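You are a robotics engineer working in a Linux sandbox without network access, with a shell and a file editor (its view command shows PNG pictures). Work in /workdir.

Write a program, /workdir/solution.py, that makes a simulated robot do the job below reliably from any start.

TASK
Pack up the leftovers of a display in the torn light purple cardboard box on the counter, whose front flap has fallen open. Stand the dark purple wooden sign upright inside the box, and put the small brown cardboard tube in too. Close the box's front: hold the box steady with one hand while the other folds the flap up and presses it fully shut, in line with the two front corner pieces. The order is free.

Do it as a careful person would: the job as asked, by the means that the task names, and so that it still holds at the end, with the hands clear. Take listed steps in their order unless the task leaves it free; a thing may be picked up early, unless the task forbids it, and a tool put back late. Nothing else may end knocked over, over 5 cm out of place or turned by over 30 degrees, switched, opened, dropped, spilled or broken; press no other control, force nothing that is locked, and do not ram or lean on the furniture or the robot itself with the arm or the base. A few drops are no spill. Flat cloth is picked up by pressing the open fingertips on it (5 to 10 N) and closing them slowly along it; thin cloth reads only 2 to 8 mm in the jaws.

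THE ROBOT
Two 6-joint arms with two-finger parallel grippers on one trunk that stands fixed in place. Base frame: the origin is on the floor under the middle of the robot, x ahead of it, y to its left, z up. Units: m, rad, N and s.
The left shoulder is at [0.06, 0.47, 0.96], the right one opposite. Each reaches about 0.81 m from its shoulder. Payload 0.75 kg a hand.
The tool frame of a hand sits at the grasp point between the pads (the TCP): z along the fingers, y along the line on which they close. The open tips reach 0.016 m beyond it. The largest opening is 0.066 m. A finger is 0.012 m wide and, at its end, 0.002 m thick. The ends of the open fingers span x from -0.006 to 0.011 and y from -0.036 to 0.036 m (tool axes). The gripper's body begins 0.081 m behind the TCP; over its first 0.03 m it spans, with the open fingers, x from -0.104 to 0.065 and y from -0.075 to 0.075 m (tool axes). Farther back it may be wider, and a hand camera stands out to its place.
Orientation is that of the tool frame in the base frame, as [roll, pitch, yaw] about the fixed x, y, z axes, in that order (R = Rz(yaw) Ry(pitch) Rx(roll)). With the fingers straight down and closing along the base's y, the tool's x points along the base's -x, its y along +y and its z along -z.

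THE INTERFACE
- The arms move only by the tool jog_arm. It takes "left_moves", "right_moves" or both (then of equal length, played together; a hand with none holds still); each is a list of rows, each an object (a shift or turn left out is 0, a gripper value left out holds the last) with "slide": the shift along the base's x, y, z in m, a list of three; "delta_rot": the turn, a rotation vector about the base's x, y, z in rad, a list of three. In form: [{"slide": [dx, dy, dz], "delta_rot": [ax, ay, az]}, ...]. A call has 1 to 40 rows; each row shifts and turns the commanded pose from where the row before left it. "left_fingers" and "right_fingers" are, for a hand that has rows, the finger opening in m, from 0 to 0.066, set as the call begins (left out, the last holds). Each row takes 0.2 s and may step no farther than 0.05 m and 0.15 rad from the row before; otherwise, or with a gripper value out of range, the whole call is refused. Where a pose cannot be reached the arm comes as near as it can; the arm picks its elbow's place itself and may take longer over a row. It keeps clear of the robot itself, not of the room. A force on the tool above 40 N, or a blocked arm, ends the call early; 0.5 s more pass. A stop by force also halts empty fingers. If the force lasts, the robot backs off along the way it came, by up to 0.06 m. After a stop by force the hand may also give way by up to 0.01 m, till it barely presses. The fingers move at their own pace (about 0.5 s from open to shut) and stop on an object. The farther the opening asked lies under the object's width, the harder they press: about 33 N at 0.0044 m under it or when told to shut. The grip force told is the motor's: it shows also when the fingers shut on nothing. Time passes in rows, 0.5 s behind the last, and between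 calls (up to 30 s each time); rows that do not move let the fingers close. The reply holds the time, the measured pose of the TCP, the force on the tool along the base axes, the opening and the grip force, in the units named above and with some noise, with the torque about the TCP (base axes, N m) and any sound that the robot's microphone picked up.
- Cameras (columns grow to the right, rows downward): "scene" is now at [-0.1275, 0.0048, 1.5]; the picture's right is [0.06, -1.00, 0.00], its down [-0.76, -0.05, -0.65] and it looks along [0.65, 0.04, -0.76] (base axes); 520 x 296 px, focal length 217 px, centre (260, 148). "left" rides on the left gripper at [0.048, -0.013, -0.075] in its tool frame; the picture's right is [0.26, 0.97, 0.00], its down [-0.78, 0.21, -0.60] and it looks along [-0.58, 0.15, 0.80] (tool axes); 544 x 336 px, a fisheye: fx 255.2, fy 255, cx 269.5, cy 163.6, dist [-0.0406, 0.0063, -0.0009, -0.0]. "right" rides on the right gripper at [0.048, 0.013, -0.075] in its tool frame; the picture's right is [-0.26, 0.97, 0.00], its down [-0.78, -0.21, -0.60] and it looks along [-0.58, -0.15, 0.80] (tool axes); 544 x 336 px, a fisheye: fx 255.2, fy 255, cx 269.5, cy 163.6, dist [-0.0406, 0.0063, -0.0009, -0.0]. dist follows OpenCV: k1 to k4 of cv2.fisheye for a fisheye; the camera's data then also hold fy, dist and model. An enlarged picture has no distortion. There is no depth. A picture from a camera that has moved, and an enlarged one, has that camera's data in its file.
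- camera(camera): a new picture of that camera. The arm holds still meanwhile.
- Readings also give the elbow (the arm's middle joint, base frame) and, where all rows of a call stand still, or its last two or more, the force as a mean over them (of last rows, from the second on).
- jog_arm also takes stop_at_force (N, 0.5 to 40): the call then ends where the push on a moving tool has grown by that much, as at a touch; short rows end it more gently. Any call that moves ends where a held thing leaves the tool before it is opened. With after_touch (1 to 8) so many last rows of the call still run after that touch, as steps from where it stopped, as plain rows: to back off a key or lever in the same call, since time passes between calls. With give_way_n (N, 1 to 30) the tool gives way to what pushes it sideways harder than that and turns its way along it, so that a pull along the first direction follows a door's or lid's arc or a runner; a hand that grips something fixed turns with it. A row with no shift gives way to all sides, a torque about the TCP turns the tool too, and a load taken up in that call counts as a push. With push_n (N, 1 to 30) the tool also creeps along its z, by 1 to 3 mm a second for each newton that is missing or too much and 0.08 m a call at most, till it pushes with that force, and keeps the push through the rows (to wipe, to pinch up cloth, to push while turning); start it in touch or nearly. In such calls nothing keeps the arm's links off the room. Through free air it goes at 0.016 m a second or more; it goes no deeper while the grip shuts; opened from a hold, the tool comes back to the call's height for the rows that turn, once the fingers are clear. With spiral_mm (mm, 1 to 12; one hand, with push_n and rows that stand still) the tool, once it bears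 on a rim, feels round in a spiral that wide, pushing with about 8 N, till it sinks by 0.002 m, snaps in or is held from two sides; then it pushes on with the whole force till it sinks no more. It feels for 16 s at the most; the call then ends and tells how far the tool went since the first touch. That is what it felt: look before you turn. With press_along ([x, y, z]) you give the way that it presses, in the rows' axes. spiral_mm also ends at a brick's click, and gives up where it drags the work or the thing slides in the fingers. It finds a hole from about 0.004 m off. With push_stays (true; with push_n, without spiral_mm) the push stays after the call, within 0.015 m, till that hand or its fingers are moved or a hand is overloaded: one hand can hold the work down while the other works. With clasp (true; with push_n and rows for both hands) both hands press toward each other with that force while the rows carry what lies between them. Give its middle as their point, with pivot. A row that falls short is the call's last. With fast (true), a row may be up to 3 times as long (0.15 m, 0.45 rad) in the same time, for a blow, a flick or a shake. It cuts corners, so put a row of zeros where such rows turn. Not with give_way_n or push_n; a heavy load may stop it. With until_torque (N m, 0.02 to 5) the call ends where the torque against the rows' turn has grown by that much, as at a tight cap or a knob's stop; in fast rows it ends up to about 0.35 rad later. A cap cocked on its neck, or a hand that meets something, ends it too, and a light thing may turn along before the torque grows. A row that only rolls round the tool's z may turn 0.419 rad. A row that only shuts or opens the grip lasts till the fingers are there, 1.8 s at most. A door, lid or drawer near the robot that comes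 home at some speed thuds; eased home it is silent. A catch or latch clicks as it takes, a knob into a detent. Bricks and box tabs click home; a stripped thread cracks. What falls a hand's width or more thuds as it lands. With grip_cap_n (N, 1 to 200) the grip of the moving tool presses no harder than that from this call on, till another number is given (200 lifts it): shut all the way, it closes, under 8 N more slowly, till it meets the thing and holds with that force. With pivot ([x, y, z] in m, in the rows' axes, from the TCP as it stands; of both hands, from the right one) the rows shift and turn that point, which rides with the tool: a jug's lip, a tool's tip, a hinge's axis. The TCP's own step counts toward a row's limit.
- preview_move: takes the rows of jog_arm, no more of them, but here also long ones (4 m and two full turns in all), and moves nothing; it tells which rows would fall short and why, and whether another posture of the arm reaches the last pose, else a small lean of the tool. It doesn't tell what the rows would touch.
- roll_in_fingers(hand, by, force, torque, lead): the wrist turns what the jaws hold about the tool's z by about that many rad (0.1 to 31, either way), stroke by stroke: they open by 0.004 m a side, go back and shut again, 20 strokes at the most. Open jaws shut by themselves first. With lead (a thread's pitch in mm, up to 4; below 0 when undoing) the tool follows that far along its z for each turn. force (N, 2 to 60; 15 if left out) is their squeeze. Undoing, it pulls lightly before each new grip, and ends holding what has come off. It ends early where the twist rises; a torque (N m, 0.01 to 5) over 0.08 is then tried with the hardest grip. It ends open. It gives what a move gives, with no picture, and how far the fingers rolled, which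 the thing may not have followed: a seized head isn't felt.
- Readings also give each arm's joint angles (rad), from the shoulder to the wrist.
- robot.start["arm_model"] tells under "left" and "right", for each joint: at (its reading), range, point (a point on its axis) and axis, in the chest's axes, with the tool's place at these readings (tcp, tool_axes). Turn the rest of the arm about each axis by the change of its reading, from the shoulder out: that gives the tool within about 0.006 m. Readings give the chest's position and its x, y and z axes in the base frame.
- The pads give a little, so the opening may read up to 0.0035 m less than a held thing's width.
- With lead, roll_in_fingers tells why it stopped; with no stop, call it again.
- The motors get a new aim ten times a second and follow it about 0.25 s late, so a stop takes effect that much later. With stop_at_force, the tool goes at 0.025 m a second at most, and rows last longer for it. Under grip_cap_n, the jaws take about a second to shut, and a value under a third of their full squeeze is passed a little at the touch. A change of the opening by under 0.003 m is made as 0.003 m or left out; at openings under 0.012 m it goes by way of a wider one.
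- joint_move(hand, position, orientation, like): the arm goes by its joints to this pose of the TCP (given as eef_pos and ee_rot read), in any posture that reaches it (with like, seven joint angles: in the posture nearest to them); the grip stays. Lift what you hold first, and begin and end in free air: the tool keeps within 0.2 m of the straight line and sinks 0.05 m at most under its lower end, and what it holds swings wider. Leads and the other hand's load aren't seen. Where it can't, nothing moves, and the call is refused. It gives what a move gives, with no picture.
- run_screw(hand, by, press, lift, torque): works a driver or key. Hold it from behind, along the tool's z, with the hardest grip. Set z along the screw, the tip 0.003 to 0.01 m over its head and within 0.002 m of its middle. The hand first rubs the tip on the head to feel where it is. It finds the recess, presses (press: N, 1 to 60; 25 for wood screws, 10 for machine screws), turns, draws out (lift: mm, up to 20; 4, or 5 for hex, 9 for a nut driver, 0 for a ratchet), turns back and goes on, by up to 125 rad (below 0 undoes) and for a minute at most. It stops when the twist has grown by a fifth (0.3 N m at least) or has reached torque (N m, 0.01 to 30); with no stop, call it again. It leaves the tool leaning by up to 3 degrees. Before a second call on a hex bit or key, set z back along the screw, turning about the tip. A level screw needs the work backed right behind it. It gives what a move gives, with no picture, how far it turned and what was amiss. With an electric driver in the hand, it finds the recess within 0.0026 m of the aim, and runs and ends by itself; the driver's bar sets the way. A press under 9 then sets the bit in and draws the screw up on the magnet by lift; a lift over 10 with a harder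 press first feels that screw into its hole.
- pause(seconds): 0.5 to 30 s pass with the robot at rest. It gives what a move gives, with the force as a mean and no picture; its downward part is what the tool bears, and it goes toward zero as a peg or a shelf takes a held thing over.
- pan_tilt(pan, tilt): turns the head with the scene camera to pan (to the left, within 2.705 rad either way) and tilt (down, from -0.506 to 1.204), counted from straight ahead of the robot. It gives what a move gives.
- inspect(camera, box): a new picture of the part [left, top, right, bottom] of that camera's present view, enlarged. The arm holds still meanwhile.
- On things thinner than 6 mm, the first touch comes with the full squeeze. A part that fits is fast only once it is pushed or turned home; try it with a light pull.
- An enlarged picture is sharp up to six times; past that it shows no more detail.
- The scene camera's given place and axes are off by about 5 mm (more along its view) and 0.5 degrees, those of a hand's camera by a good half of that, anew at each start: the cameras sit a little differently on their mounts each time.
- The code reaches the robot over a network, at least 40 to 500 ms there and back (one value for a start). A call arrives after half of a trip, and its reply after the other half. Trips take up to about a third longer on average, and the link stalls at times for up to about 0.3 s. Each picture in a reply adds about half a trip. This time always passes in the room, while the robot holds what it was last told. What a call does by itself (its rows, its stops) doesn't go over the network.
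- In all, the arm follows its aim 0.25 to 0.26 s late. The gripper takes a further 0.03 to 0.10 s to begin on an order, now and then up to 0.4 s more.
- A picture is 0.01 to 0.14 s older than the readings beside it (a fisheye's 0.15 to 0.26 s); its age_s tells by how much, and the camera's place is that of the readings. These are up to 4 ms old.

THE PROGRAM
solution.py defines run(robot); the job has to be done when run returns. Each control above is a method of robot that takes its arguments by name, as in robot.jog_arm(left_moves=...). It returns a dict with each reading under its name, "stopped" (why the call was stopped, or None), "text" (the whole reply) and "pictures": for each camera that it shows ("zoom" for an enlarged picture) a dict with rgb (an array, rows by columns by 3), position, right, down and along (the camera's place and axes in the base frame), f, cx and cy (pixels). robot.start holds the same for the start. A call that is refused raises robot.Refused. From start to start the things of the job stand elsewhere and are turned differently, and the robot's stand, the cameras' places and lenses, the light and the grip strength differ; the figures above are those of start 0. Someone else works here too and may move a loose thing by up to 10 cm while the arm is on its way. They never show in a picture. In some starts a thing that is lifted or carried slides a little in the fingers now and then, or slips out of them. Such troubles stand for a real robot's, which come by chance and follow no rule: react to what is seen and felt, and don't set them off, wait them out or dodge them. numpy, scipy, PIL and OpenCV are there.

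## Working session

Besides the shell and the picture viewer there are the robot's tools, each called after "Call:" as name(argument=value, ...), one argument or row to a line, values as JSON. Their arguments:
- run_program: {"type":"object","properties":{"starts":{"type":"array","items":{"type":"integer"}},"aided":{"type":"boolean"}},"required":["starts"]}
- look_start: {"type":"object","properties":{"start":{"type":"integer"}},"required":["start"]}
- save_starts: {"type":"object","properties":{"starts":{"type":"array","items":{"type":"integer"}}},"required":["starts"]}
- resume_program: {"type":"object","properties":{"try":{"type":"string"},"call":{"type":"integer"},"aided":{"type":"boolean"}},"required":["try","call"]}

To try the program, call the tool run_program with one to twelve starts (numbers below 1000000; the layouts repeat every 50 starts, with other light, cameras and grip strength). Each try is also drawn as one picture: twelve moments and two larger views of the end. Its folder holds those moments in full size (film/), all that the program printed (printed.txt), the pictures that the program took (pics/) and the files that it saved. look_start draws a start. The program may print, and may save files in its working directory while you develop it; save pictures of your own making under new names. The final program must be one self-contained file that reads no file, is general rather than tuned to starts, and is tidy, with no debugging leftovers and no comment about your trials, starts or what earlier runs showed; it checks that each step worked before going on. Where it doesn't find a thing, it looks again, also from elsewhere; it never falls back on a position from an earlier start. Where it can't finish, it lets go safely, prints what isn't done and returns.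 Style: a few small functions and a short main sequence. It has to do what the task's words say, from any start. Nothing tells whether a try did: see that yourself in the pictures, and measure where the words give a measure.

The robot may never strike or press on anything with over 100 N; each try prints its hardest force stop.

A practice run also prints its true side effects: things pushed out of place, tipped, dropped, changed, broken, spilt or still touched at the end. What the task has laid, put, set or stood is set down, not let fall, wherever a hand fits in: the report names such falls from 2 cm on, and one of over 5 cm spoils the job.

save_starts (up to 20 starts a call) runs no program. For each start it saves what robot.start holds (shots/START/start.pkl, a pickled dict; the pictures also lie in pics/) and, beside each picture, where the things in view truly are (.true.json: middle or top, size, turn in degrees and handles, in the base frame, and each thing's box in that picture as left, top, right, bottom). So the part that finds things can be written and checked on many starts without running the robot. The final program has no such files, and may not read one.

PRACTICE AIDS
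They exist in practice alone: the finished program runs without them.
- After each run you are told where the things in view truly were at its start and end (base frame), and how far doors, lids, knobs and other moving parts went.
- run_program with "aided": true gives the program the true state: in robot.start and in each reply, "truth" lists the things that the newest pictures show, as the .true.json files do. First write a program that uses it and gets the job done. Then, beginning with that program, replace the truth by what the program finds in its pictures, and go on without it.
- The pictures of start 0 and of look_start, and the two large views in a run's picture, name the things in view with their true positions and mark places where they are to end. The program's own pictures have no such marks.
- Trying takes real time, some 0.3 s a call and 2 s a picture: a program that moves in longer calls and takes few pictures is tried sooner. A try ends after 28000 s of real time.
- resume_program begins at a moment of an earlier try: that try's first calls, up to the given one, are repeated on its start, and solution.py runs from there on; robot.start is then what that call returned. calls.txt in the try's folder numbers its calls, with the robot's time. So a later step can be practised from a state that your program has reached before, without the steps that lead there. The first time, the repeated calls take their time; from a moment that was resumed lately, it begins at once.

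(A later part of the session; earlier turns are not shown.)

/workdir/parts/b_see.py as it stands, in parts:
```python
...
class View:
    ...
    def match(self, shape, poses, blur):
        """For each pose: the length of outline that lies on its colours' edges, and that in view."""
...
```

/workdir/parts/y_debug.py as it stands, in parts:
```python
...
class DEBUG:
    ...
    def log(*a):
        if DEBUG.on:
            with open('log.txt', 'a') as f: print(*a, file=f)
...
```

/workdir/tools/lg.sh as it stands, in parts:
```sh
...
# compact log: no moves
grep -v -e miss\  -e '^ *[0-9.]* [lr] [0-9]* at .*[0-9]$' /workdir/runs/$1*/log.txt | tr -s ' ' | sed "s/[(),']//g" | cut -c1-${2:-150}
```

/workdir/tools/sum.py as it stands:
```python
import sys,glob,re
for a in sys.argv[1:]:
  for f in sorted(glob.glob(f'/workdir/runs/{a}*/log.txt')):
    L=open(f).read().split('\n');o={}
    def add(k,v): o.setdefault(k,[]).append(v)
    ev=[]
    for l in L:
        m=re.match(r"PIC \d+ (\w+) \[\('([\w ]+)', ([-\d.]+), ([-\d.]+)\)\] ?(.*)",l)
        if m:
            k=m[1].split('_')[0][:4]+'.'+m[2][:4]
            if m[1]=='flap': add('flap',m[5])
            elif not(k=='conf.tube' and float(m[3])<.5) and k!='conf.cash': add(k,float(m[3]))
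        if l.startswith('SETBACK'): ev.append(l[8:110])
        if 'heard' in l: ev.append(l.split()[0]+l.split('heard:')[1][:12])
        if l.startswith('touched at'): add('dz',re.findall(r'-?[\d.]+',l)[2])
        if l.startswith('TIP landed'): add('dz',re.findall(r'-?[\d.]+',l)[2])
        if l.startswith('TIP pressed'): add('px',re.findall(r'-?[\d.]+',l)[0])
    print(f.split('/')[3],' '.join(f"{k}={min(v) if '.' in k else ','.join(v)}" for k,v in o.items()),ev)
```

Call:
run_program(
  starts=[26,29,1,2,3,5,6,7,8,10],
  aided=true,
)

```text
start 26: the program ran to its end; ended at 270 s after 174 calls; force stops 0; side effects: none; picture: runs/019_start26/film.png
truly, at the start (base frame, m): desk sign middle [0.442, 0.253, 0.93], turned -106.0 degrees; torn display box top [0.481, 0.0, 0.864], turned -90.0 degrees; spent label core middle [0.384, -0.19, 0.887], turned -46.0 degrees; torn display box middle [0.479, 0.0, 0.945], turned -90.0 degrees; torn box flap middle [0.375, -0.008, 0.869], turned to 0.3 degrees (shut 88.0, open 0.0); price checker switch middle [0.556, 0.488, 0.899], turned to 12.0 degrees (shut -12.0, open 12.0); void key middle [0.556, 0.41, 0.898], slid to -0.0 (shut 0.0, open 0.003); clear key middle [0.556, 0.35, 0.898], slid to -0.0 (shut 0.0, open 0.003); cash box lid middle [0.637, -0.33, 0.95], turned to -0.0 degrees (shut 0.0, open 105.0); mint swirl lid middle [0.6, 0.615, 0.883], turned -90.0 degrees
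truly, at the end (base frame, m): desk sign middle [0.484, 0.03, 0.934], turned -85.0 degrees; torn display box top [0.489, -0.006, 0.864], turned -91.0 degrees; spent label core middle [0.524, -0.044, 0.892], turned -56.0 degrees; torn display box middle [0.486, -0.007, 0.945], turned -91.0 degrees; torn box flap middle [0.418, -0.012, 0.893], turned to 88.0 degrees (shut 88.0, open 0.0); clear key middle [0.556, 0.35, 0.898], slid to -0.0 (shut 0.0, open 0.003); void key middle [0.556, 0.41, 0.898], slid to -0.0 (shut 0.0, open 0.003); price checker switch middle [0.556, 0.488, 0.899], turned to 12.0 degrees (shut -12.0, open 12.0); cash box lid middle [0.637, -0.33, 0.95], turned to -0.0 degrees (shut 0.0, open 105.0)
truly, parts that move: torn box flap turns from 88 (shut) to 0 (open) degrees: 0.3 at the start, 0.1 to 88 on the way, 88 at the end; price checker switch turns from -12 (shut) to 12 (open) degrees: 12 at the start, 12 to 12 on the way, 12 at the end; void key slides from 0 (shut) to 3 (open) mm: -0 at the start, -0 to -0 on the way, -0 at the end; clear key slides from 0 (shut) to 3 (open) mm: -0 at the start, -0 to -0 on the way, -0 at the end; cash box lid turns from 0 (shut) to 105 (open) degrees: -0 at the start, -0 to -0 on the way, -0 at the end; cash box key turns from 0 (shut) to 90 (open) degrees: 0 at the start, 0 to 0 on the way, 0 at the end; top supply chest drawer slides from 0 (shut) to 615 (open) mm: 0 at the start, 0 to 0 on the way, 0 at the end; second supply chest drawer slides from 0 (shut) to 615 (open) mm: 0 at the start, 0 to 0 on the way, 0 at the end

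start 29: the program ran to its end; ended at 266 s after 189 calls; force stops 0; side effects: none; picture: runs/019_start29/film.png
truly, at the start (base frame, m): desk sign middle [0.466, 0.107, 0.93], turned 131.0 degrees; torn display box top [0.431, -0.1, 0.864], turned -90.0 degrees; spent label core middle [0.348, -0.391, 0.887], turned 140.0 degrees; torn display box middle [0.429, -0.1, 0.945], turned -90.0 degrees; torn box flap middle [0.325, -0.108, 0.869], turned to 0.3 degrees (shut 88.0, open 0.0); price checker switch middle [0.506, 0.387, 0.899], turned to 12.0 degrees (shut -12.0, open 12.0); void key middle [0.506, 0.31, 0.898], slid to -0.0 (shut 0.0, open 0.003); mint swirl lid middle [0.55, 0.515, 0.883], turned -90.0 degrees; mint lip balm tester middle [0.55, 0.515, 0.866], turned -90.0 degrees; lemon swirl lid middle [0.55, 0.59, 0.883], turned -90.0 degrees; clear key middle [0.506, 0.25, 0.898], slid to -0.0 (shut 0.0, open 0.003); lemon lip balm tester middle [0.55, 0.59, 0.866], turned -90.0 degrees; mint lip balm middle [0.55, 0.705, 0.877], turned -85.0 degrees
truly, at the end (base frame, m): desk sign middle [0.434, -0.075, 0.934], turned 100.0 degrees; torn display box top [0.441, -0.104, 0.864], turned -93.0 degrees; spent label core middle [0.474, -0.164, 0.892], turned 171.0 degrees; torn display box middle [0.439, -0.104, 0.945], turned -93.0 degrees; torn box flap middle [0.371, -0.108, 0.893], turned to 88.0 degrees (shut 88.0, open 0.0); cash box key middle [0.522, -0.43, 0.946], turned to 0.0 degrees (shut 0.0, open 90.0); price checker switch middle [0.506, 0.387, 0.899], turned to 12.0 degrees (shut -12.0, open 12.0); void key middle [0.506, 0.31, 0.898], slid to -0.0 (shut 0.0, open 0.003); clear key middle [0.506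, 0.25, 0.898], slid to -0.0 (shut 0.0, open 0.003); cash box lid middle [0.587, -0.43, 0.95], turned to -0.0 degrees (shut 0.0, open 105.0); mint swirl lid middle [0.55, 0.515, 0.883], turned -90.0 degrees; mint lip balm tester middle [0.55, 0.515, 0.866], turned -90.0 degrees; cash box middle [0.59, -0.43, 0.897], turned -90.0 degrees; lemon swirl lid middle [0.55, 0.59, 0.883], turned -90.0 degrees; lemon lip balm tester middle [0.55, 0.59, 0.866], turned -90.0 degrees
truly, parts that move: torn box flap turns from 88 (shut) to 0 (open) degrees: 0.3 at the start, 0.2 to 88 on the way, 88 at the end; price checker switch turns from -12 (shut) to 12 (open) degrees: 12 at the start, 12 to 12 on the way, 12 at the end; void key slides from 0 (shut) to 3 (open) mm: -0 at the start, -0 to -0 on the way, -0 at the end; clear key slides from 0 (shut) to 3 (open) mm: -0 at the start, -0 to -0 on the way, -0 at the end; cash box lid turns from 0 (shut) to 105 (open) degrees: -0 at the start, -0 to -0 on the way, -0 at the end; cash box key turns from 0 (shut) to 90 (open) degrees: 0 at the start, 0 to 0 on the way, 0 at the end; top supply chest drawer slides from 0 (shut) to 615 (open) mm: 0 at the start, 0 to 0 on the way, 0 at the end; second supply chest drawer slides from 0 (shut) to 615 (open) mm: 0 at the start, 0 to 0 on the way, 0 at the end
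Setback: the left arm was stopped: stopped in row 8 (left hand): the held thing left the tool; the commanded pose is now the measured one

start 1: the program ran to its end; ended at 232 s after 171 calls; force stops 0; side effects: none; picture: runs/019_start1/film.png
truly, at the start (base frame, m): desk sign middle [0.346, 0.131, 0.93], turned 28.0 degrees; torn display box top [0.441, -0.091, 0.864], turned -91.0 degrees; spent label core middle [0.33, -0.293, 0.887], turned -178.0 degrees; torn display box middle [0.439, -0.091, 0.945], turned -91.0 degrees; torn box flap middle [0.334, -0.097, 0.869], turned to 0.3 degrees (shut 88.0, open 0.0); price checker switch middle [0.506, 0.437, 0.899], turned to 12.0 degrees (shut -12.0, open 12.0); void key middle [0.506, 0.36, 0.898], slid to -0.0 (shut 0.0, open 0.003); clear key middle [0.506, 0.3, 0.898], slid to -0.0 (shut 0.0, open 0.003); mint swirl lid middle [0.55, 0.565, 0.883], turned -90.0 degrees; mint lip balm tester middle [0.55, 0.565, 0.866], turned -90.0 degrees; cash box key middle [0.522, -0.38, 0.946], turned to 0.0 degrees (shut 0.0, open 90.0); lemon swirl lid middle [0.55, 0.64, 0.883], turned -90.0 degrees; lemon lip balm tester middle [0.55, 0.64, 0.866], turned -90.0 degrees; cash box lid middle [0.587, -0.38, 0.95], turned to -0.0 degrees (shut 0.0, open 105.0)
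truly, at the end (base frame, m): desk sign middle [0.46, -0.066, 0.934], turned 67.0 degrees; torn display box top [0.447, -0.093, 0.864], turned -92.0 degrees; spent label core middle [0.479, -0.153, 0.892], turned 172.0 degrees; torn display box middle [0.444, -0.093, 0.945], turned -92.0 degrees; torn box flap middle [0.376, -0.097, 0.893], turned to 88.0 degrees (shut 88.0, open 0.0); void key middle [0.506, 0.36, 0.898], slid to -0.0 (shut 0.0, open 0.003); price checker switch middle [0.506, 0.437, 0.899], turned to 12.0 degrees (shut -12.0, open 12.0); clear key middle [0.506, 0.3, 0.898], slid to -0.0 (shut 0.0, open 0.003); cash box lid middle [0.587, -0.38, 0.95], turned to -0.0 degrees (shut 0.0, open 105.0); cash box middle [0.59, -0.38, 0.897], turned -90.0 degrees; mint swirl lid middle [0.55, 0.565, 0.883], turned -90.0 degrees; lemon swirl lid middle [0.55, 0.64, 0.883], turned -90.0 degrees
truly, parts that move: torn box flap turns from 88 (shut) to 0 (open) degrees: 0.3 at the start, 0 to 88 on the way, 88 at the end; price checker switch turns from -12 (shut) to 12 (open) degrees: 12 at the start, 12 to 12 on the way, 12 at the end; void key slides from 0 (shut) to 3 (open) mm: -0 at the start, -0 to -0 on the way, -0 at the end; clear key slides from 0 (shut) to 3 (open) mm: -0 at the start, -0 to -0 on the way, -0 at the end; cash box key turns from 0 (shut) to 90 (open) degrees: 0 at the start, 0 to 0 on the way, 0 at the end; cash box lid turns from 0 (shut) to 105 (open) degrees: -0 at the start, -0 to -0 on the way, -0 at the end; top supply chest drawer slides from 0 (shut) to 615 (open) mm: 0 at the start, 0 to 0 on the way, 0 at the end; second supply chest drawer slides from 0 (shut) to 615 (open) mm: 0 at the start, 0 to 0 on the way, 0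 at the end

start 2: the program ran to its end; ended at 235 s after 166 calls; force stops 0; side effects: none; picture: runs/019_start2/film.png
truly, at the start (base frame, m): desk sign middle [0.278, 0.106, 0.93], turned 101.0 degrees; torn display box top [0.431, -0.05, 0.864], turned -90.0 degrees; spent label core middle [0.247, -0.281, 0.887], turned -143.0 degrees; torn display box middle [0.429, -0.05, 0.945], turned -90.0 degrees; torn box flap middle [0.325, -0.058, 0.869], turned to 0.3 degrees (shut 88.0, open 0.0); cash box key middle [0.522, -0.38, 0.946], turned to 0.0 degrees (shut 0.0, open 90.0); price checker switch middle [0.506, 0.438, 0.899], turned to 12.0 degrees (shut -12.0, open 12.0); void key middle [0.506, 0.36, 0.898], slid to -0.0 (shut 0.0, open 0.003); cash box lid middle [0.587, -0.38, 0.95], turned to -0.0 degrees (shut 0.0, open 105.0); clear key middle [0.506, 0.3, 0.898], slid to -0.0 (shut 0.0, open 0.003); mint swirl lid middle [0.55, 0.565, 0.883], turned -90.0 degrees; mint lip balm tester middle [0.55, 0.565, 0.866], turned -90.0 degrees; cash box middle [0.59, -0.38, 0.897], turned -90.0 degrees; lemon swirl lid middle [0.55, 0.64, 0.883], turned -90.0 degrees; lemon lip balm tester middle [0.55, 0.64, 0.866], turned -90.0 degrees
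truly, at the end (base frame, m): desk sign middle [0.455, -0.024, 0.934], turned 66.0 degrees; torn display box top [0.445, -0.047, 0.864], turned -93.0 degrees; spent label core middle [0.476, -0.104, 0.892], turned 62.0 degrees; torn display box middle [0.443, -0.047, 0.945], turned -93.0 degrees; torn box flap middle [0.374, -0.05, 0.893], turned to 88.0 degrees (shut 88.0, open 0.0); void key middle [0.506, 0.36, 0.898], slid to -0.0 (shut 0.0, open 0.003); price checker switch middle [0.506, 0.438, 0.899], turned to 12.0 degrees (shut -12.0, open 12.0); clear key middle [0.506, 0.3, 0.898], slid to -0.0 (shut 0.0, open 0.003); cash box lid middle [0.587, -0.38, 0.95], turned to -0.0 degrees (shut 0.0, open 105.0); cash box middle [0.59, -0.38, 0.897], turned -90.0 degrees; mint swirl lid middle [0.55, 0.565, 0.883], turned -90.0 degrees; mint lip balm tester middle [0.55, 0.565, 0.866], turned -90.0 degrees
truly, parts that move: torn box flap turns from 88 (shut) to 0 (open) degrees: 0.3 at the start, 0.3 to 88 on the way, 88 at the end; cash box key turns from 0 (shut) to 90 (open) degrees: 0 at the start, 0 to 0 on the way, 0 at the end; price checker switch turns from -12 (shut) to 12 (open) degrees: 12 at the start, 12 to 12 on the way, 12 at the end; void key slides from 0 (shut) to 3 (open) mm: -0 at the start, -0 to -0 on the way, -0 at the end; cash box lid turns from 0 (shut) to 105 (open) degrees: -0 at the start, -0 to -0 on the way, -0 at the end; clear key slides from 0 (shut) to 3 (open) mm: -0 at the start, -0 to -0 on the way, -0 at the end; top supply chest drawer slides from 0 (shut) to 615 (open) mm: 0 at the start, 0 to 0 on the way, 0 at the end; second supply chest drawer slides from 0 (shut) to 615 (open) mm: 0 at the start, 0 to 0 on the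 way, 0 at the end

start 3: the program ran to its end; ended at 267 s after 170 calls; force stops 0; side effects: none; picture: runs/019_start3/film.png
truly, at the start (base frame, m): desk sign middle [0.421, 0.16, 0.93], turned -95.0 degrees; torn display box top [0.481, -0.05, 0.864], turned -90.0 degrees; spent label core middle [0.355, -0.296, 0.887], turned -113.0 degrees; torn display box middle [0.479, -0.05, 0.945], turned -90.0 degrees; torn box flap middle [0.375, -0.058, 0.869], turned to 0.3 degrees (shut 88.0, open 0.0); price checker switch middle [0.556, 0.437, 0.899], turned to 12.0 degrees (shut -12.0, open 12.0); void key middle [0.556, 0.36, 0.898], slid to -0.0 (shut 0.0, open 0.003); clear key middle [0.556, 0.3, 0.898], slid to -0.0 (shut 0.0, open 0.003); mint swirl lid middle [0.6, 0.565, 0.883], turned -90.0 degrees; mint lip balm tester middle [0.6, 0.565, 0.866], turned -90.0 degrees; cash box key middle [0.572, -0.38, 0.946], turned to 0.0 degrees (shut 0.0, open 90.0); lemon swirl lid middle [0.6, 0.64, 0.883], turned -90.0 degrees
truly, at the end (base frame, m): desk sign middle [0.487, -0.091, 0.934], turned -81.0 degrees; torn display box top [0.488, -0.055, 0.864], turned -91.0 degrees; torn display box middle [0.486, -0.055, 0.945], turned -91.0 degrees; torn box flap middle [0.418, -0.06, 0.893], turned to 88.0 degrees (shut 88.0, open 0.0); void key middle [0.556, 0.36, 0.898], slid to -0.0 (shut 0.0, open 0.003); clear key middle [0.556, 0.3, 0.898], slid to -0.0 (shut 0.0, open 0.003); price checker switch middle [0.556, 0.437, 0.899], turned to 12.0 degrees (shut -12.0, open 12.0); cash box lid middle [0.637, -0.38, 0.95], turned to -0.0 degrees (shut 0.0, open 105.0); cash box middle [0.64, -0.38, 0.897], turned -90.0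 degrees
truly, parts that move: torn box flap turns from 88 (shut) to 0 (open) degrees: 0.3 at the start, 0.2 to 88 on the way, 88 at the end; price checker switch turns from -12 (shut) to 12 (open) degrees: 12 at the start, 12 to 12 on the way, 12 at the end; void key slides from 0 (shut) to 3 (open) mm: -0 at the start, -0 to -0 on the way, -0 at the end; clear key slides from 0 (shut) to 3 (open) mm: -0 at the start, -0 to -0 on the way, -0 at the end; cash box key turns from 0 (shut) to 90 (open) degrees: 0 at the start, 0 to 0 on the way, 0 at the end; cash box lid turns from 0 (shut) to 105 (open) degrees: -0 at the start, -0 to -0 on the way, -0 at the end; top supply chest drawer slides from 0 (shut) to 615 (open) mm: 0 at the start, 0 to 0 on the way, 0 at the end; second supply chest drawer slides from 0 (shut) to 615 (open) mm: 0 at the start, 0 to 0 on the way, 0 at the end

start 5: the program ran to its end; ended at 287 s after 169 calls; force stops 0; side effects: none; picture: runs/019_start5/film.png
truly, at the start (base frame, m): desk sign middle [0.381, 0.274, 0.93], turned -38.0 degrees; torn display box top [0.431, 0.0, 0.864], turned -90.0 degrees; spent label core middle [0.395, -0.241, 0.887], turned 79.0 degrees; torn display box middle [0.429, 0.0, 0.945], turned -90.0 degrees; torn box flap middle [0.325, -0.008, 0.869], turned to 0.3 degrees (shut 88.0, open 0.0); price checker switch middle [0.506, 0.488, 0.899], turned to 12.0 degrees (shut -12.0, open 12.0); void key middle [0.506, 0.41, 0.898], slid to -0.0 (shut 0.0, open 0.003); clear key middle [0.506, 0.35, 0.898], slid to -0.0 (shut 0.0, open 0.003); cash box lid middle [0.587, -0.33, 0.95], turned to -0.0 degrees (shut 0.0, open 105.0); mint swirl lid middle [0.55, 0.615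, 0.883], turned -90.0 degrees; mint lip balm tester middle [0.55, 0.615, 0.866], turned -90.0 degrees; cash box middle [0.59, -0.33, 0.897], turned -90.0 degrees; lemon swirl lid middle [0.55, 0.69, 0.883], turned -90.0 degrees; lemon lip balm tester middle [0.55, 0.69, 0.866], turned -90.0 degrees
truly, at the end (base frame, m): desk sign middle [0.458, 0.038, 0.934], turned -77.0 degrees; torn display box top [0.434, 0.001, 0.864], turned -90.0 degrees; spent label core middle [0.472, -0.045, 0.892], turned 76.0 degrees; torn display box middle [0.432, 0.0, 0.945], turned -90.0 degrees; torn box flap middle [0.364, -0.006, 0.893], turned to 88.0 degrees (shut 88.0, open 0.0); clear key middle [0.506, 0.35, 0.898], slid to -0.0 (shut 0.0, open 0.003); void key middle [0.506, 0.41, 0.898], slid to -0.0 (shut 0.0, open 0.003); price checker switch middle [0.506, 0.488, 0.899], turned to 12.0 degrees (shut -12.0, open 12.0); cash box lid middle [0.587, -0.33, 0.95], turned to -0.0 degrees (shut 0.0, open 105.0); cash box middle [0.59, -0.33, 0.897], turned -90.0 degrees
truly, parts that move: torn box flap turns from 88 (shut) to 0 (open) degrees: 0.3 at the start, 0.1 to 88 on the way, 88 at the end; price checker switch turns from -12 (shut) to 12 (open) degrees: 12 at the start, 12 to 12 on the way, 12 at the end; void key slides from 0 (shut) to 3 (open) mm: -0 at the start, -0 to -0 on the way, -0 at the end; clear key slides from 0 (shut) to 3 (open) mm: -0 at the start, -0 to -0 on the way, -0 at the end; cash box lid turns from 0 (shut) to 105 (open) degrees: -0 at the start, -0 to -0 on the way, -0 at the end; cash box key turns from 0 (shut) to 90 (open) degrees: 0 at the start, 0 to 0 on the way, 0 at the end; top supply chest drawer slides from 0 (shut) to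 615 (open) mm: 0 at the start, 0 to 0 on the way, 0 at the end; second supply chest drawer slides from 0 (shut) to 615 (open) mm: 0 at the start, 0 to 0 on the way, 0 at the end

start 6: the program ran to its end; ended at 231 s after 171 calls; force stops 0; side effects: none; picture: runs/019_start6/film.png
truly, at the start (base frame, m): desk sign middle [0.303, 0.146, 0.93], turned -179.0 degrees; torn display box top [0.481, -0.05, 0.864], turned -90.0 degrees; spent label core middle [0.495, -0.373, 0.887], turned 29.0 degrees; torn display box middle [0.479, -0.05, 0.945], turned -90.0 degrees; torn box flap middle [0.375, -0.058, 0.869], turned to 0.3 degrees (shut 88.0, open 0.0); price checker switch middle [0.556, 0.437, 0.899], turned to 12.0 degrees (shut -12.0, open 12.0); void key middle [0.556, 0.36, 0.898], slid to -0.0 (shut 0.0, open 0.003); clear key middle [0.556, 0.3, 0.898], slid to -0.0 (shut 0.0, open 0.003); mint swirl lid middle [0.6, 0.565, 0.883], turned -90.0 degrees; cash box key middle [0.572, -0.38, 0.946], turned to 0.0 degrees (shut 0.0, open 90.0); mint lip balm tester middle [0.6, 0.565, 0.866], turned -90.0 degrees; lemon swirl lid middle [0.6, 0.64, 0.883], turned -90.0 degrees
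truly, at the end (base frame, m): desk sign middle [0.481, -0.014, 0.934], turned 98.0 degrees; torn display box top [0.489, -0.049, 0.864], turned -92.0 degrees; spent label core middle [0.526, -0.086, 0.892], turned 64.0 degrees; torn display box middle [0.487, -0.049, 0.945], turned -92.0 degrees; torn box flap middle [0.419, -0.054, 0.893], turned to 88.0 degrees (shut 88.0, open 0.0); void key middle [0.556, 0.36, 0.898], slid to -0.0 (shut 0.0, open 0.003); price checker switch middle [0.556, 0.437, 0.899], turned to 12.0 degrees (shut -12.0, open 12.0); clear key middle [0.556, 0.3, 0.898], slid to -0.0 (shut 0.0, open 0.003); cash box lid middle [0.637, -0.38, 0.95], turned to -0.0 degrees (shut 0.0, open 105.0); cash box middle [0.64, -0.38, 0.897], turned -90.0 degrees; mint swirl lid middle [0.6, 0.565, 0.883], turned -90.0 degrees
truly, parts that move: torn box flap turns from 88 (shut) to 0 (open) degrees: 0.3 at the start, 0.2 to 88 on the way, 88 at the end; price checker switch turns from -12 (shut) to 12 (open) degrees: 12 at the start, 12 to 12 on the way, 12 at the end; void key slides from 0 (shut) to 3 (open) mm: -0 at the start, -0 to -0 on the way, -0 at the end; clear key slides from 0 (shut) to 3 (open) mm: -0 at the start, -0 to -0 on the way, -0 at the end; cash box key turns from 0 (shut) to 90 (open) degrees: 0 at the start, 0 to 0 on the way, 0 at the end; cash box lid turns from 0 (shut) to 105 (open) degrees: -0 at the start, -0 to -0 on the way, -0 at the end; top supply chest drawer slides from 0 (shut) to 615 (open) mm: 0 at the start, 0 to 0 on the way, 0 at the end; second supply chest drawer slides from 0 (shut) to 615 (open) mm: 0 at the start, 0 to 0 on the way, 0 at the end

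start 7: the program ran to its end; ended at 300 s after 169 calls; force stops 0; side effects: none; picture: runs/019_start7/film.png
truly, at the start (base frame, m): desk sign middle [0.379, 0.247, 0.93], turned -87.0 degrees; torn display box top [0.431, -0.05, 0.864], turned -90.0 degrees; spent label core middle [0.372, -0.299, 0.887], turned 140.0 degrees; torn display box middle [0.429, -0.05, 0.945], turned -90.0 degrees; torn box flap middle [0.325, -0.058, 0.869], turned to 0.3 degrees (shut 88.0, open 0.0); cash box key middle [0.522, -0.38, 0.946], turned to 0.0 degrees (shut 0.0, open 90.0); price checker switch middle [0.506, 0.438, 0.899], turned to 12.0 degrees (shut -12.0, open 12.0); void key middle [0.506, 0.36, 0.898], slid to -0.0 (shut 0.0, open 0.003); cash box lid middle [0.587, -0.38, 0.95], turned to -0.0 degrees (shut 0.0, open 105.0); clear key middle [0.506, 0.3, 0.898], slid to -0.0 (shut 0.0, open 0.003); mint swirl lid middle [0.55, 0.565, 0.883], turned -90.0 degrees; mint lip balm tester middle [0.55, 0.565, 0.866], turned -90.0 degrees; cash box middle [0.59, -0.38, 0.897], turned -90.0 degrees; lemon swirl lid middle [0.55, 0.64, 0.883], turned -90.0 degrees; lemon lip balm tester middle [0.55, 0.64, 0.866], turned -90.0 degrees
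truly, at the end (base frame, m): desk sign middle [0.447, -0.03, 0.934], turned -93.0 degrees; torn display box top [0.442, -0.051, 0.864], turned -92.0 degrees; spent label core middle [0.479, -0.098, 0.892], turned 144.0 degrees; torn display box middle [0.439, -0.052, 0.945], turned -92.0 degrees; torn box flap middle [0.371, -0.056, 0.893], turned to 88.0 degrees (shut 88.0, open 0.0); void key middle [0.506, 0.36, 0.898], slid to -0.0 (shut 0.0, open 0.003); price checker switch middle [0.506, 0.438, 0.899], turned to 12.0 degrees (shut -12.0, open 12.0); clear key middle [0.506, 0.3, 0.898], slid to -0.0 (shut 0.0, open 0.003); cash box lid middle [0.587, -0.38, 0.95], turned to -0.0 degrees (shut 0.0, open 105.0); cash box middle [0.59, -0.38, 0.897], turned -90.0 degrees; mint swirl lid middle [0.55, 0.565, 0.883], turned -90.0 degrees; mint lip balm tester middle [0.55, 0.565, 0.866], turned -90.0 degrees
truly, parts that move: torn box flap turns from 88 (shut) to 0 (open) degrees: 0.3 at the start, -0 to 88 on the way, 88 at the end; cash box key turns from 0 (shut) to 90 (open) degrees: 0 at the start, 0 to 0 on the way, 0 at the end; price checker switch turns from -12 (shut) to 12 (open) degrees: 12 at the start, 12 to 12 on the way, 12 at the end; void key slides from 0 (shut) to 3 (open) mm: -0 at the start, -0 to -0 on the way, -0 at the end; cash box lid turns from 0 (shut) to 105 (open) degrees: -0 at the start, -0 to -0 on the way, -0 at the end; clear key slides from 0 (shut) to 3 (open) mm: -0 at the start, -0 to -0 on the way, -0 at the end; top supply chest drawer slides from 0 (shut) to 615 (open) mm: 0 at the start, 0 to 0 on the way, 0 at the end; second supply chest drawer slides from 0 (shut) to 615 (open) mm: 0 at the start, 0 to 0 on the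 way, 0 at the end

start 8: the program ran to its end; ended at 241 s after 173 calls; force stops 0; side effects: none; picture: runs/019_start8/film.png
truly, at the start (base frame, m): desk sign middle [0.273, 0.172, 0.93], turned -64.0 degrees; torn display box top [0.431, 0.0, 0.864], turned -90.0 degrees; spent label core middle [0.382, -0.192, 0.887], turned -63.0 degrees; torn display box middle [0.429, 0.0, 0.945], turned -90.0 degrees; torn box flap middle [0.325, -0.008, 0.869], turned to 0.3 degrees (shut 88.0, open 0.0); price checker switch middle [0.506, 0.488, 0.899], turned to 12.0 degrees (shut -12.0, open 12.0); void key middle [0.506, 0.41, 0.898], slid to -0.0 (shut 0.0, open 0.003); clear key middle [0.506, 0.35, 0.898], slid to -0.0 (shut 0.0, open 0.003); cash box lid middle [0.587, -0.33, 0.95], turned to -0.0 degrees (shut 0.0, open 105.0); mint swirl lid middle [0.55, 0.615, 0.883], turned -90.0 degrees; mint lip balm tester middle [0.55, 0.615, 0.866], turned -90.0 degrees; cash box middle [0.59, -0.33, 0.897], turned -90.0 degrees; lemon swirl lid middle [0.55, 0.69, 0.883], turned -90.0 degrees
truly, at the end (base frame, m): desk sign middle [0.443, 0.039, 0.934], turned -69.0 degrees; torn display box top [0.437, 0.001, 0.864], turned -91.0 degrees; spent label core middle [0.471, -0.042, 0.892], turned -92.0 degrees; torn display box middle [0.435, 0.001, 0.945], turned -91.0 degrees; torn box flap middle [0.366, -0.004, 0.893], turned to 88.0 degrees (shut 88.0, open 0.0); cash box key middle [0.522, -0.33, 0.946], turned to 0.0 degrees (shut 0.0, open 90.0); clear key middle [0.506, 0.35, 0.898], slid to -0.0 (shut 0.0, open 0.003); void key middle [0.506, 0.41, 0.898], slid to -0.0 (shut 0.0, open 0.003); price checker switch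 middle [0.506, 0.488, 0.899], turned to 12.0 degrees (shut -12.0, open 12.0); cash box lid middle [0.587, -0.33, 0.95], turned to -0.0 degrees (shut 0.0, open 105.0); cash box middle [0.59, -0.33, 0.897], turned -90.0 degrees
truly, parts that move: torn box flap turns from 88 (shut) to 0 (open) degrees: 0.3 at the start, 0.2 to 88 on the way, 88 at the end; price checker switch turns from -12 (shut) to 12 (open) degrees: 12 at the start, 12 to 12 on the way, 12 at the end; void key slides from 0 (shut) to 3 (open) mm: -0 at the start, -0 to -0 on the way, -0 at the end; clear key slides from 0 (shut) to 3 (open) mm: -0 at the start, -0 to -0 on the way, -0 at the end; cash box lid turns from 0 (shut) to 105 (open) degrees: -0 at the start, -0 to -0 on the way, -0 at the end; cash box key turns from 0 (shut) to 90 (open) degrees: 0 at the start, 0 to 0 on the way, 0 at the end; top supply chest drawer slides from 0 (shut) to 615 (open) mm: 0 at the start, 0 to 0 on the way, 0 at the end; second supply chest drawer slides from 0 (shut) to 615 (open) mm: 0 at the start, 0 to 0 on the way, 0 at the end

start 10: the program ran to its end; ended at 254 s after 166 calls; force stops 0; side effects: none; picture: runs/019_start10/film.png
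truly, at the start (base frame, m): desk sign middle [0.329, 0.167, 0.93], turned 141.0 degrees; torn display box top [0.437, -0.051, 0.864], turned -84.0 degrees; spent label core middle [0.39, -0.252, 0.887], turned -12.0 degrees; torn display box middle [0.435, -0.051, 0.945], turned -84.0 degrees; torn box flap middle [0.332, -0.07, 0.869], turned to 0.3 degrees (shut 88.0, open 0.0); price checker switch middle [0.506, 0.437, 0.899], turned to 12.0 degrees (shut -12.0, open 12.0); void key middle [0.506, 0.36, 0.898], slid to -0.0 (shut 0.0, open 0.003); clear key middle [0.506, 0.3, 0.898], slid to -0.0 (shut 0.0, open 0.003); mint swirl lid middle [0.55, 0.565, 0.883], turned -90.0 degrees; cash box key middle [0.522, -0.38, 0.946], turned to 0.0 degrees (shut 0.0, open 90.0); lemon swirl lid middle [0.55, 0.64, 0.883], turned -90.0 degrees; lemon lip balm tester middle [0.55, 0.64, 0.866], turned -90.0 degrees; cash box lid middle [0.587, -0.38, 0.95], turned to -0.0 degrees (shut 0.0, open 105.0)
truly, at the end (base frame, m): desk sign middle [0.445, -0.053, 0.934], turned 116.0 degrees; torn display box top [0.442, -0.053, 0.864], turned -85.0 degrees; spent label core middle [0.485, -0.112, 0.892], turned -41.0 degrees; torn display box middle [0.44, -0.054, 0.945], turned -85.0 degrees; torn box flap middle [0.373, -0.067, 0.893], turned to 88.0 degrees (shut 88.0, open 0.0); void key middle [0.506, 0.36, 0.898], slid to -0.0 (shut 0.0, open 0.003); price checker switch middle [0.506, 0.437, 0.899], turned to 12.0 degrees (shut -12.0, open 12.0); clear key middle [0.506, 0.3, 0.898], slid to -0.0 (shut 0.0, open 0.003); cash box lid middle [0.587, -0.38, 0.95], turned to -0.0 degrees (shut 0.0, open 105.0); cash box middle [0.59, -0.38, 0.897], turned -90.0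 degrees; mint swirl lid middle [0.55, 0.565, 0.883], turned -90.0 degrees
truly, parts that move: torn box flap turns from 88 (shut) to 0 (open) degrees: 0.3 at the start, 0.1 to 88 on the way, 88 at the end; price checker switch turns from -12 (shut) to 12 (open) degrees: 12 at the start, 12 to 12 on the way, 12 at the end; void key slides from 0 (shut) to 3 (open) mm: -0 at the start, -0 to -0 on the way, -0 at the end; clear key slides from 0 (shut) to 3 (open) mm: -0 at the start, -0 to -0 on the way, -0 at the end; cash box key turns from 0 (shut) to 90 (open) degrees: 0 at the start, 0 to 0 on the way, 0 at the end; cash box lid turns from 0 (shut) to 105 (open) degrees: -0 at the start, -0 to -0 on the way, -0 at the end; top supply chest drawer slides from 0 (shut) to 615 (open) mm: 0 at the start, 0 to 0 on the way, 0 at the end; print key slides from 0 (shut) to 3 (open) mm: -0 at the start, -0 to -0 on the way, -0 at the end
```

```bash
cd /workdir && python3 tools/sum.py 019 | cut -c1-260; a=$(grep -n "SETBACK" runs/019_start29/log.txt | head -1 | cut -d: -f1); sed -n "$((a-12)),$((a+3))p" runs/019_start29/log.txt | tr -s ' ' | cut -c1-190; sed -n "$((a+3)),\$p" runs/019_start29/log.txt | grep TRUTH | head -2; grep "PLAN\|TRUTH" runs/019_start3/log.txt | cut -c1-150
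```

```text
019_start1 conf.box=0.42 sigh.box=0.43 flap=3,3,3,49,88 conf.sign=0.62 conf.tube=0.92 sigh.tube=0.94 dz=-7.2,5.5,-0.1 sigh.sign=0.55 held.sign=0.59 px=5.8 []
019_start10 conf.box=0.46 sigh.box=0.45 flap=3,3,3,50,88 conf.sign=0.59 conf.tube=0.9 sigh.tube=0.87 dz=1.8,0.7,-0.1 sigh.sign=0.57 held.sign=0.72 px=8.8 ['223.8 thud']
019_start2 conf.box=0.36 sigh.box=0.42 flap=3,3,3,48,88 conf.sign=0.67 conf.tube=0.88 sigh.tube=0.75 dz=1.9,3.,-0.4 sigh.sign=0.59 held.sign=0.62 px=3.7 ['209.4 thud']
019_start26 conf.box=0.48 sigh.box=0.4 flap=3,3,3,49,87 conf.sign=0.62 conf.tube=0.89 sigh.tube=0.94 dz=3.4,-0.6,-0.1 sigh.sign=0.58 held.sign=0.55 px=2.7 ['240.7 thud']
019_start29 conf.box=0.46 sigh.box=0.44 flap=3,3,3,3,50,88 conf.sign=0.51 conf.tube=0.93 sigh.tube=0.94 dz=1.,1.3,-0.8 sigh.sign=0.66 held.sign=0.72 px=2.8 ['the left arm was stopped: stopped in row 8 (left hand): the held thing left the tool; the commanded po
019_start3 conf.box=0.42 sigh.box=0.41 flap=3,3,3,51,89 conf.sign=0.56 conf.tube=0.91 sigh.tube=0.95 dz=1.1,0.1,0.2 sigh.sign=0.51 held.sign=0.6 px=2.6 []
019_start5 conf.box=0.47 sigh.box=0.36 flap=3,3,3,48,88 conf.sign=0.49 conf.tube=0.9 sigh.tube=0.93 dz=7.8,-0.6,0.8 sigh.sign=0.46 held.sign=0.47 px=4.5 ['252.1 thud']
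019_start6 conf.box=0.36 sigh.box=0.45 flap=3,3,3,49,87 conf.sign=0.52 conf.tube=0.91 sigh.tube=0.94 dz=1.8,1.6,2.2 sigh.sign=0.51 held.sign=0.75 px=2.7 []
019_start7 conf.box=0.47 sigh.box=0.44 flap=3,3,3,32,88 conf.sign=0.53 conf.tube=0.88 sigh.tube=0.9 dz=1.,-5.6,1.9 sigh.sign=0.47 held.sign=0.43 px=1.6 ['266.9 thud']
019_start8 conf.box=0.5 sigh.box=0.37 flap=3,3,3,46,88 conf.sign=0.52 conf.tube=0.91 sigh.tube=0.85 dz=-2.7,-0.4,4.5 sigh.sign=0.56 held.sign=0.54 px=-1.5 ['212.2 thud']
 94.8 l 1 at [447.1 135.7 145.7] F [-12.5, 8.1, -1.6] w 0.0499 0.0
 96.2 l 4 at [462.3 120.9 124.3] F [-11.8, 9.3, -0.5] w 0.0499 0.0
 miss [-0.3 -2.3 0.7 -1. -3.7 -4.6]
 98.4 l 7 at [462.9 119.7 124.6] F [-8.8, 5.6, 1.6] w 0.0081 33.5
 TRUTH {'sign': ([0.468, 0.108, 0.93], 131.0, 1)}
 99.5 l 3 at [463.7 118.8 134.3] F [-4.7, 3.1, -8.6] w 0.0081 33.4
 miss [ -0.8 0.9 15.3 -15. -17.9 3.1]
 100.5 l 2 at [463.9 118.5 141. ] F [1.0, -0.9, -10.1] w 0.0081 33.0
 miss [ -1. 1.2 8.6 -14.5 -15.4 3.9]
PIC 23 confirm [('box', 0.51, 1.76)] [ 357.5 -107.6 860. ] 2
PLAN sign left 1.17 [99 4 10 18] [76 26 13] [69 32] 45
 105.3 l 10 at [327. 111.8 168. ] F [-1.4, -0.3, -0.1] w 0.0 26.1 stopped in row 8 (left hand): the held thing left the tool; the commanded pose is now the measured one
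SETBACK the left arm was stopped: stopped in row 8 (left hand): the held thing left the tool; the commanded pose is now the measured one
 107.5 l 7 at [327.5 111.4 168.2] F [2.6, -4.3, 2.9] w 0.0251 0.1
 108.7 l 3 at [316. 127.6 207.2] F [1.4, -1.5, -8.1] w 0.0251 0.1
 111.9 l 13 at [273.7 357.3 267.2] F [1.8, -1.0, -8.6] w 0.0251 0.1
   TRUTH {'sign': ([0.392, 0.106, 0.93], 131.0, 0)}
   TRUTH {'sign': ([0.394, 0.107, 0.93], 131.0, 1)}
   TRUTH {'sign': ([0.421, 0.16, 0.93], -95.0, 0), ' box': ([0.481, -0.05, 0.864], -90.0, ''), 'core': ([0.355, -0.296, 0.887], -113.0, 0), 'flap': 0.
PLAN tube left 770.4 [15 -8  1 20] [-71 -70  18] [114 -18] 51
PLAN tube right 0.51 [28 12 12 19] [66 48 38] [114 -44] 39
   TRUTH {'core': ([0.356, -0.296, 0.887], -113.0, 0)}
PLAN tube right 0.49 [40 12 14 21] [76 50 40] [113 -37] 39
   TRUTH {'core': ([0.333, -0.055, 0.959], -66.0, 1)}
PLAN tube right 0.47 [99 12 14 21] [87 56 47] [113 -37] 39
   TRUTH {'core': ([0.513, -0.091, 0.899], -68.0, 4)}
   TRUTH {'core': ([0.514, -0.091, 0.892], -67.0, 1)}
PLAN sign left 0.46 [99 17 21 11] [95 38 27] [ 66 -31] 56
PLAN sign right 4.08 [-5  9 21 15] [12 20 69] [68 38] 50
   TRUTH {'sign': ([0.42, 0.16, 0.93], -95.0, 1)}
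PLAN sign left 0.49 [99 13 17  6] [99 35 33] [ 71 -33] 56
   TRUTH {'sign': ([0.341, -0.055, 0.989], -78.0, 1)}
PLAN sign left 0.62 [99 10 17  6] [34 32 32] [ 71 -33] 57
   TRUTH {'sign': ([0.481, -0.086, 0.943], -80.0, 1)}
   TRUTH {'sign': ([0.481, -0.087, 0.934], -80.0, 1)}
```

```bash
cd /workdir && cat > tools/moved.py <<'E'
import sys,glob,re,ast
import numpy as np
for a in sys.argv[1:]:
  for f in sorted(glob.glob(f'/workdir/runs/{a}*/log.txt')):
    seq={}
    held=[]
    for l in open(f):
        if 'TRUTH' in l:
            for k,v in ast.literal_eval(l.split('TRUTH')[1].strip()).items():
                if k!='flap': seq.setdefault(k,[]).append(v)
        m=re.match(r"PIC \d+ held .*\] \[(.*)\]",l)
        if m: held.append([round(float(x)) for x in m[1].split()])
    out=[]
    for k,z in (('sign',.93),('core',.887)):
        on=[v for v in seq.get(k,[]) if abs(v[0][2]-z)<.0015]
        if on: out.append(f"{k} {max(np.hypot(*(np.subtract(v[0],on[0][0])[:2])) for v in on)*1000:.0f}")
    print(f.split('/')[3],*out,[(h[0],h[2],h[4]) for h in held])
E
python3 tools/moved.py 014 015 016 017 018 019
```

```text
014_start9 []
015_start9 []
016_start0 sign 3 core 1 [(-1, 2, -6), (4, -3, 2)]
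017_start17 sign 2 core 1 [(-5, -10, 2), (-3, 4, -2)]
017_start18 sign 2 core 0 [(-5, -6, 3), (2, -3, 0)]
017_start25 sign 0 core 1 [(0, 4, 0), (2, 0, 1)]
017_start28 sign 0 core 1 [(2, 3, -1), (2, 8, -1)]
017_start38 sign 1 core 1 [(9, -3, 0), (-3, 0, 0)]
017_start4 sign 1 core 0 [(-5, -23, -1), (0, 3, -1)]
018_start13 sign 0 core 3 [(5, 3, -2), (4, 2, 1)]
018_start17 sign 1 core 0 [(3, 2, 1), (0, 0, -1)]
018_start26 sign 2 core 3 [(-8, -9, 4), (2, -4, 0)]
018_start28 sign 0 core 1 [(0, 2, 1), (-4, 4, -1)]
018_start29 sign 3 core 1 [(4, 0, -1), (2, 0, -1)]
018_start4 sign 0 core 0 [(-4, 14, 0), (-1, 2, 0)]
019_start1 sign 1 core 1 [(7, -5, 3), (8, 7, 2)]
019_start10 sign 1 core 0 [(7, -12, -1), (-3, 0, -1)]
019_start2 sign 1 core 4 [(-4, -8, -1), (2, 3, 0)]
019_start26 sign 3 core 1 [(-6, -6, 3), (1, -4, 0)]
019_start29 sign 74 core 1 [(0, 0, -1), (1, -1, -1)]
019_start3 sign 1 core 1 [(-7, 4, 1), (-2, -1, 0)]
019_start5 sign 1 core 2 [(2, 8, 2), (2, 7, 1)]
019_start6 sign 1 core 1 [(1, -5, 0), (1, -2, -1)]
019_start7 sign 3 core 1 [(-4, -9, 1), (-1, 1, 1)]
019_start8 sign 1 core 3 [(15, 15, -2), (1, 1, 0)]
```

```bash
cd /workdir && for s in 2 7 29; do grep "TIP" runs/019_start$s/log.txt | tr -s ' ' | sed "s/[(),']//g" | cut -c1-110; done; a=$(grep -n "TIP down" runs/019_start2/log.txt | head -1 | cut -d: -f1); sed -n "$((a+2)),$((a+20))p" runs/019_start2/log.txt | grep -v miss | tr -s ' ' | cut -c1-120
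```

```text
TIP landed [-73.1 -0.4 -0.4] { box: [0.434 -0.044 0.864] -90.0  flap: 0.5}
TIP slid [-60.2 -0.4 -0. ] { box: [0.434 -0.044 0.865] -90.0 }
TIP risen [-43.7 0.5 29.6] { box: [0.44 -0.046 0.864] -91.0  flap: 27.3}
TIP down [-73.9 2.4 7.3] {flap: 29.9}
TIP touched [ 0.6 -6.6 48.7] { box: [0.442 -0.046 0.864] -92.0  flap: 88.0}
TIP pressed [ 3.7 -8. 51.2] { box: [0.445 -0.047 0.865] -93.0 }
TIP landed [-75.8 -1.1 1.9] { box: [0.432 -0.048 0.864] -90.0  flap: 0.5}
TIP slid [-63.1 -1.1 0.2] {}
TIP risen [-46.2 1. 27.8] { box: [0.439 -0.051 0.864] -91.0  flap: 24.6}
TIP down [-73.1 -0.2 8.8] {flap: 27.7}
TIP touched [ 0.5 -5.6 49.3] { box: [0.44 -0.051 0.864] -92.0  flap: 88.0}
TIP pressed [ 1.6 -7.5 52.3] { box: [0.442 -0.051 0.864] -92.0 }
TIP landed [-76.1 -1.1 -0.8] { box: [0.432 -0.102 0.864] -90.0  flap: 0.2}
TIP slid [-61.4 -1.2 -0.9] {flap: 0.3}
TIP risen [-38.6 0.2 34.1] { box: [0.441 -0.105 0.864] -93.0  flap: 36.9}
TIP down [-75. 0.5 9.5] { box: [0.44 -0.105 0.864] -92.0  flap: 38.4}
TIP touched [-0.4 -6.7 46.9] {flap: 88.0}
TIP pressed [ 2.8 -7.4 48.5] { box: [0.443 -0.105 0.864] -94.0 }
 201.6 l 7 at [322.1 -97.7 45.5] F [-5.0, 21.0, 2.4] w 0.0659 0.0
 203.0 l 4 at [330.1 -98.2 51.9] F [-2.7, 14.7, -2.1] w 0.0659 0.0
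 204.4 l 4 at [336.1 -95. 53.4] F [-1.9, -0.7, -6.7] w 0.0659 0.5
 206.2 l 6 at [348.5 -98.5 74.4] F [-0.7, 0.9, -7.4] w 0.0659 0.2
 207.8 l 5 at [356.9 -97.8 78.3] F [-1.3, 2.5, -5.4] w 0.0659 0.1
 209.4 l 5 at [362.6 -99. 83.4] F [-4.3, 7.6, -4.8] w 0.0659 0.9 heard: thud
 211.0 l 5 at [ 364. -101.6 86. ] F [-9.3, 13.5, -3.1] w 0.0661 0.6
 212.6 l 5 at [ 364.3 -101.5 86. ] F [-7.5, 6.1, -2.5] w 0.0661 0.8
TIP touched [ 0.6 -6.6 48.7] {' box': ([0.442, -0.046, 0.864], -92.0, ''), 'flap': 88.0}
 214.2 l 5 at [ 367.5 -102.5 88.7] F [-10.7, 17.3, -3.4] w 0.0661 0.8
TIP pressed [ 3.7 -8. 51.2] {' box': ([0.445, -0.047, 0.865], -93.0, '')}
 215.8 l 5 at [300.1 -94.9 71.8] F [4.2, -23.5, -4.5] w 0.0659 0.0
 217.6 l 6 at [290.6 -99.4 178.9] F [1.0, -0.1, -7.9] w 0.0659 0.0
 223.0 l 24 at [286.5 359.2 281.1] F [0.0, -1.3, -7.7] w 0.0659 0.0
```

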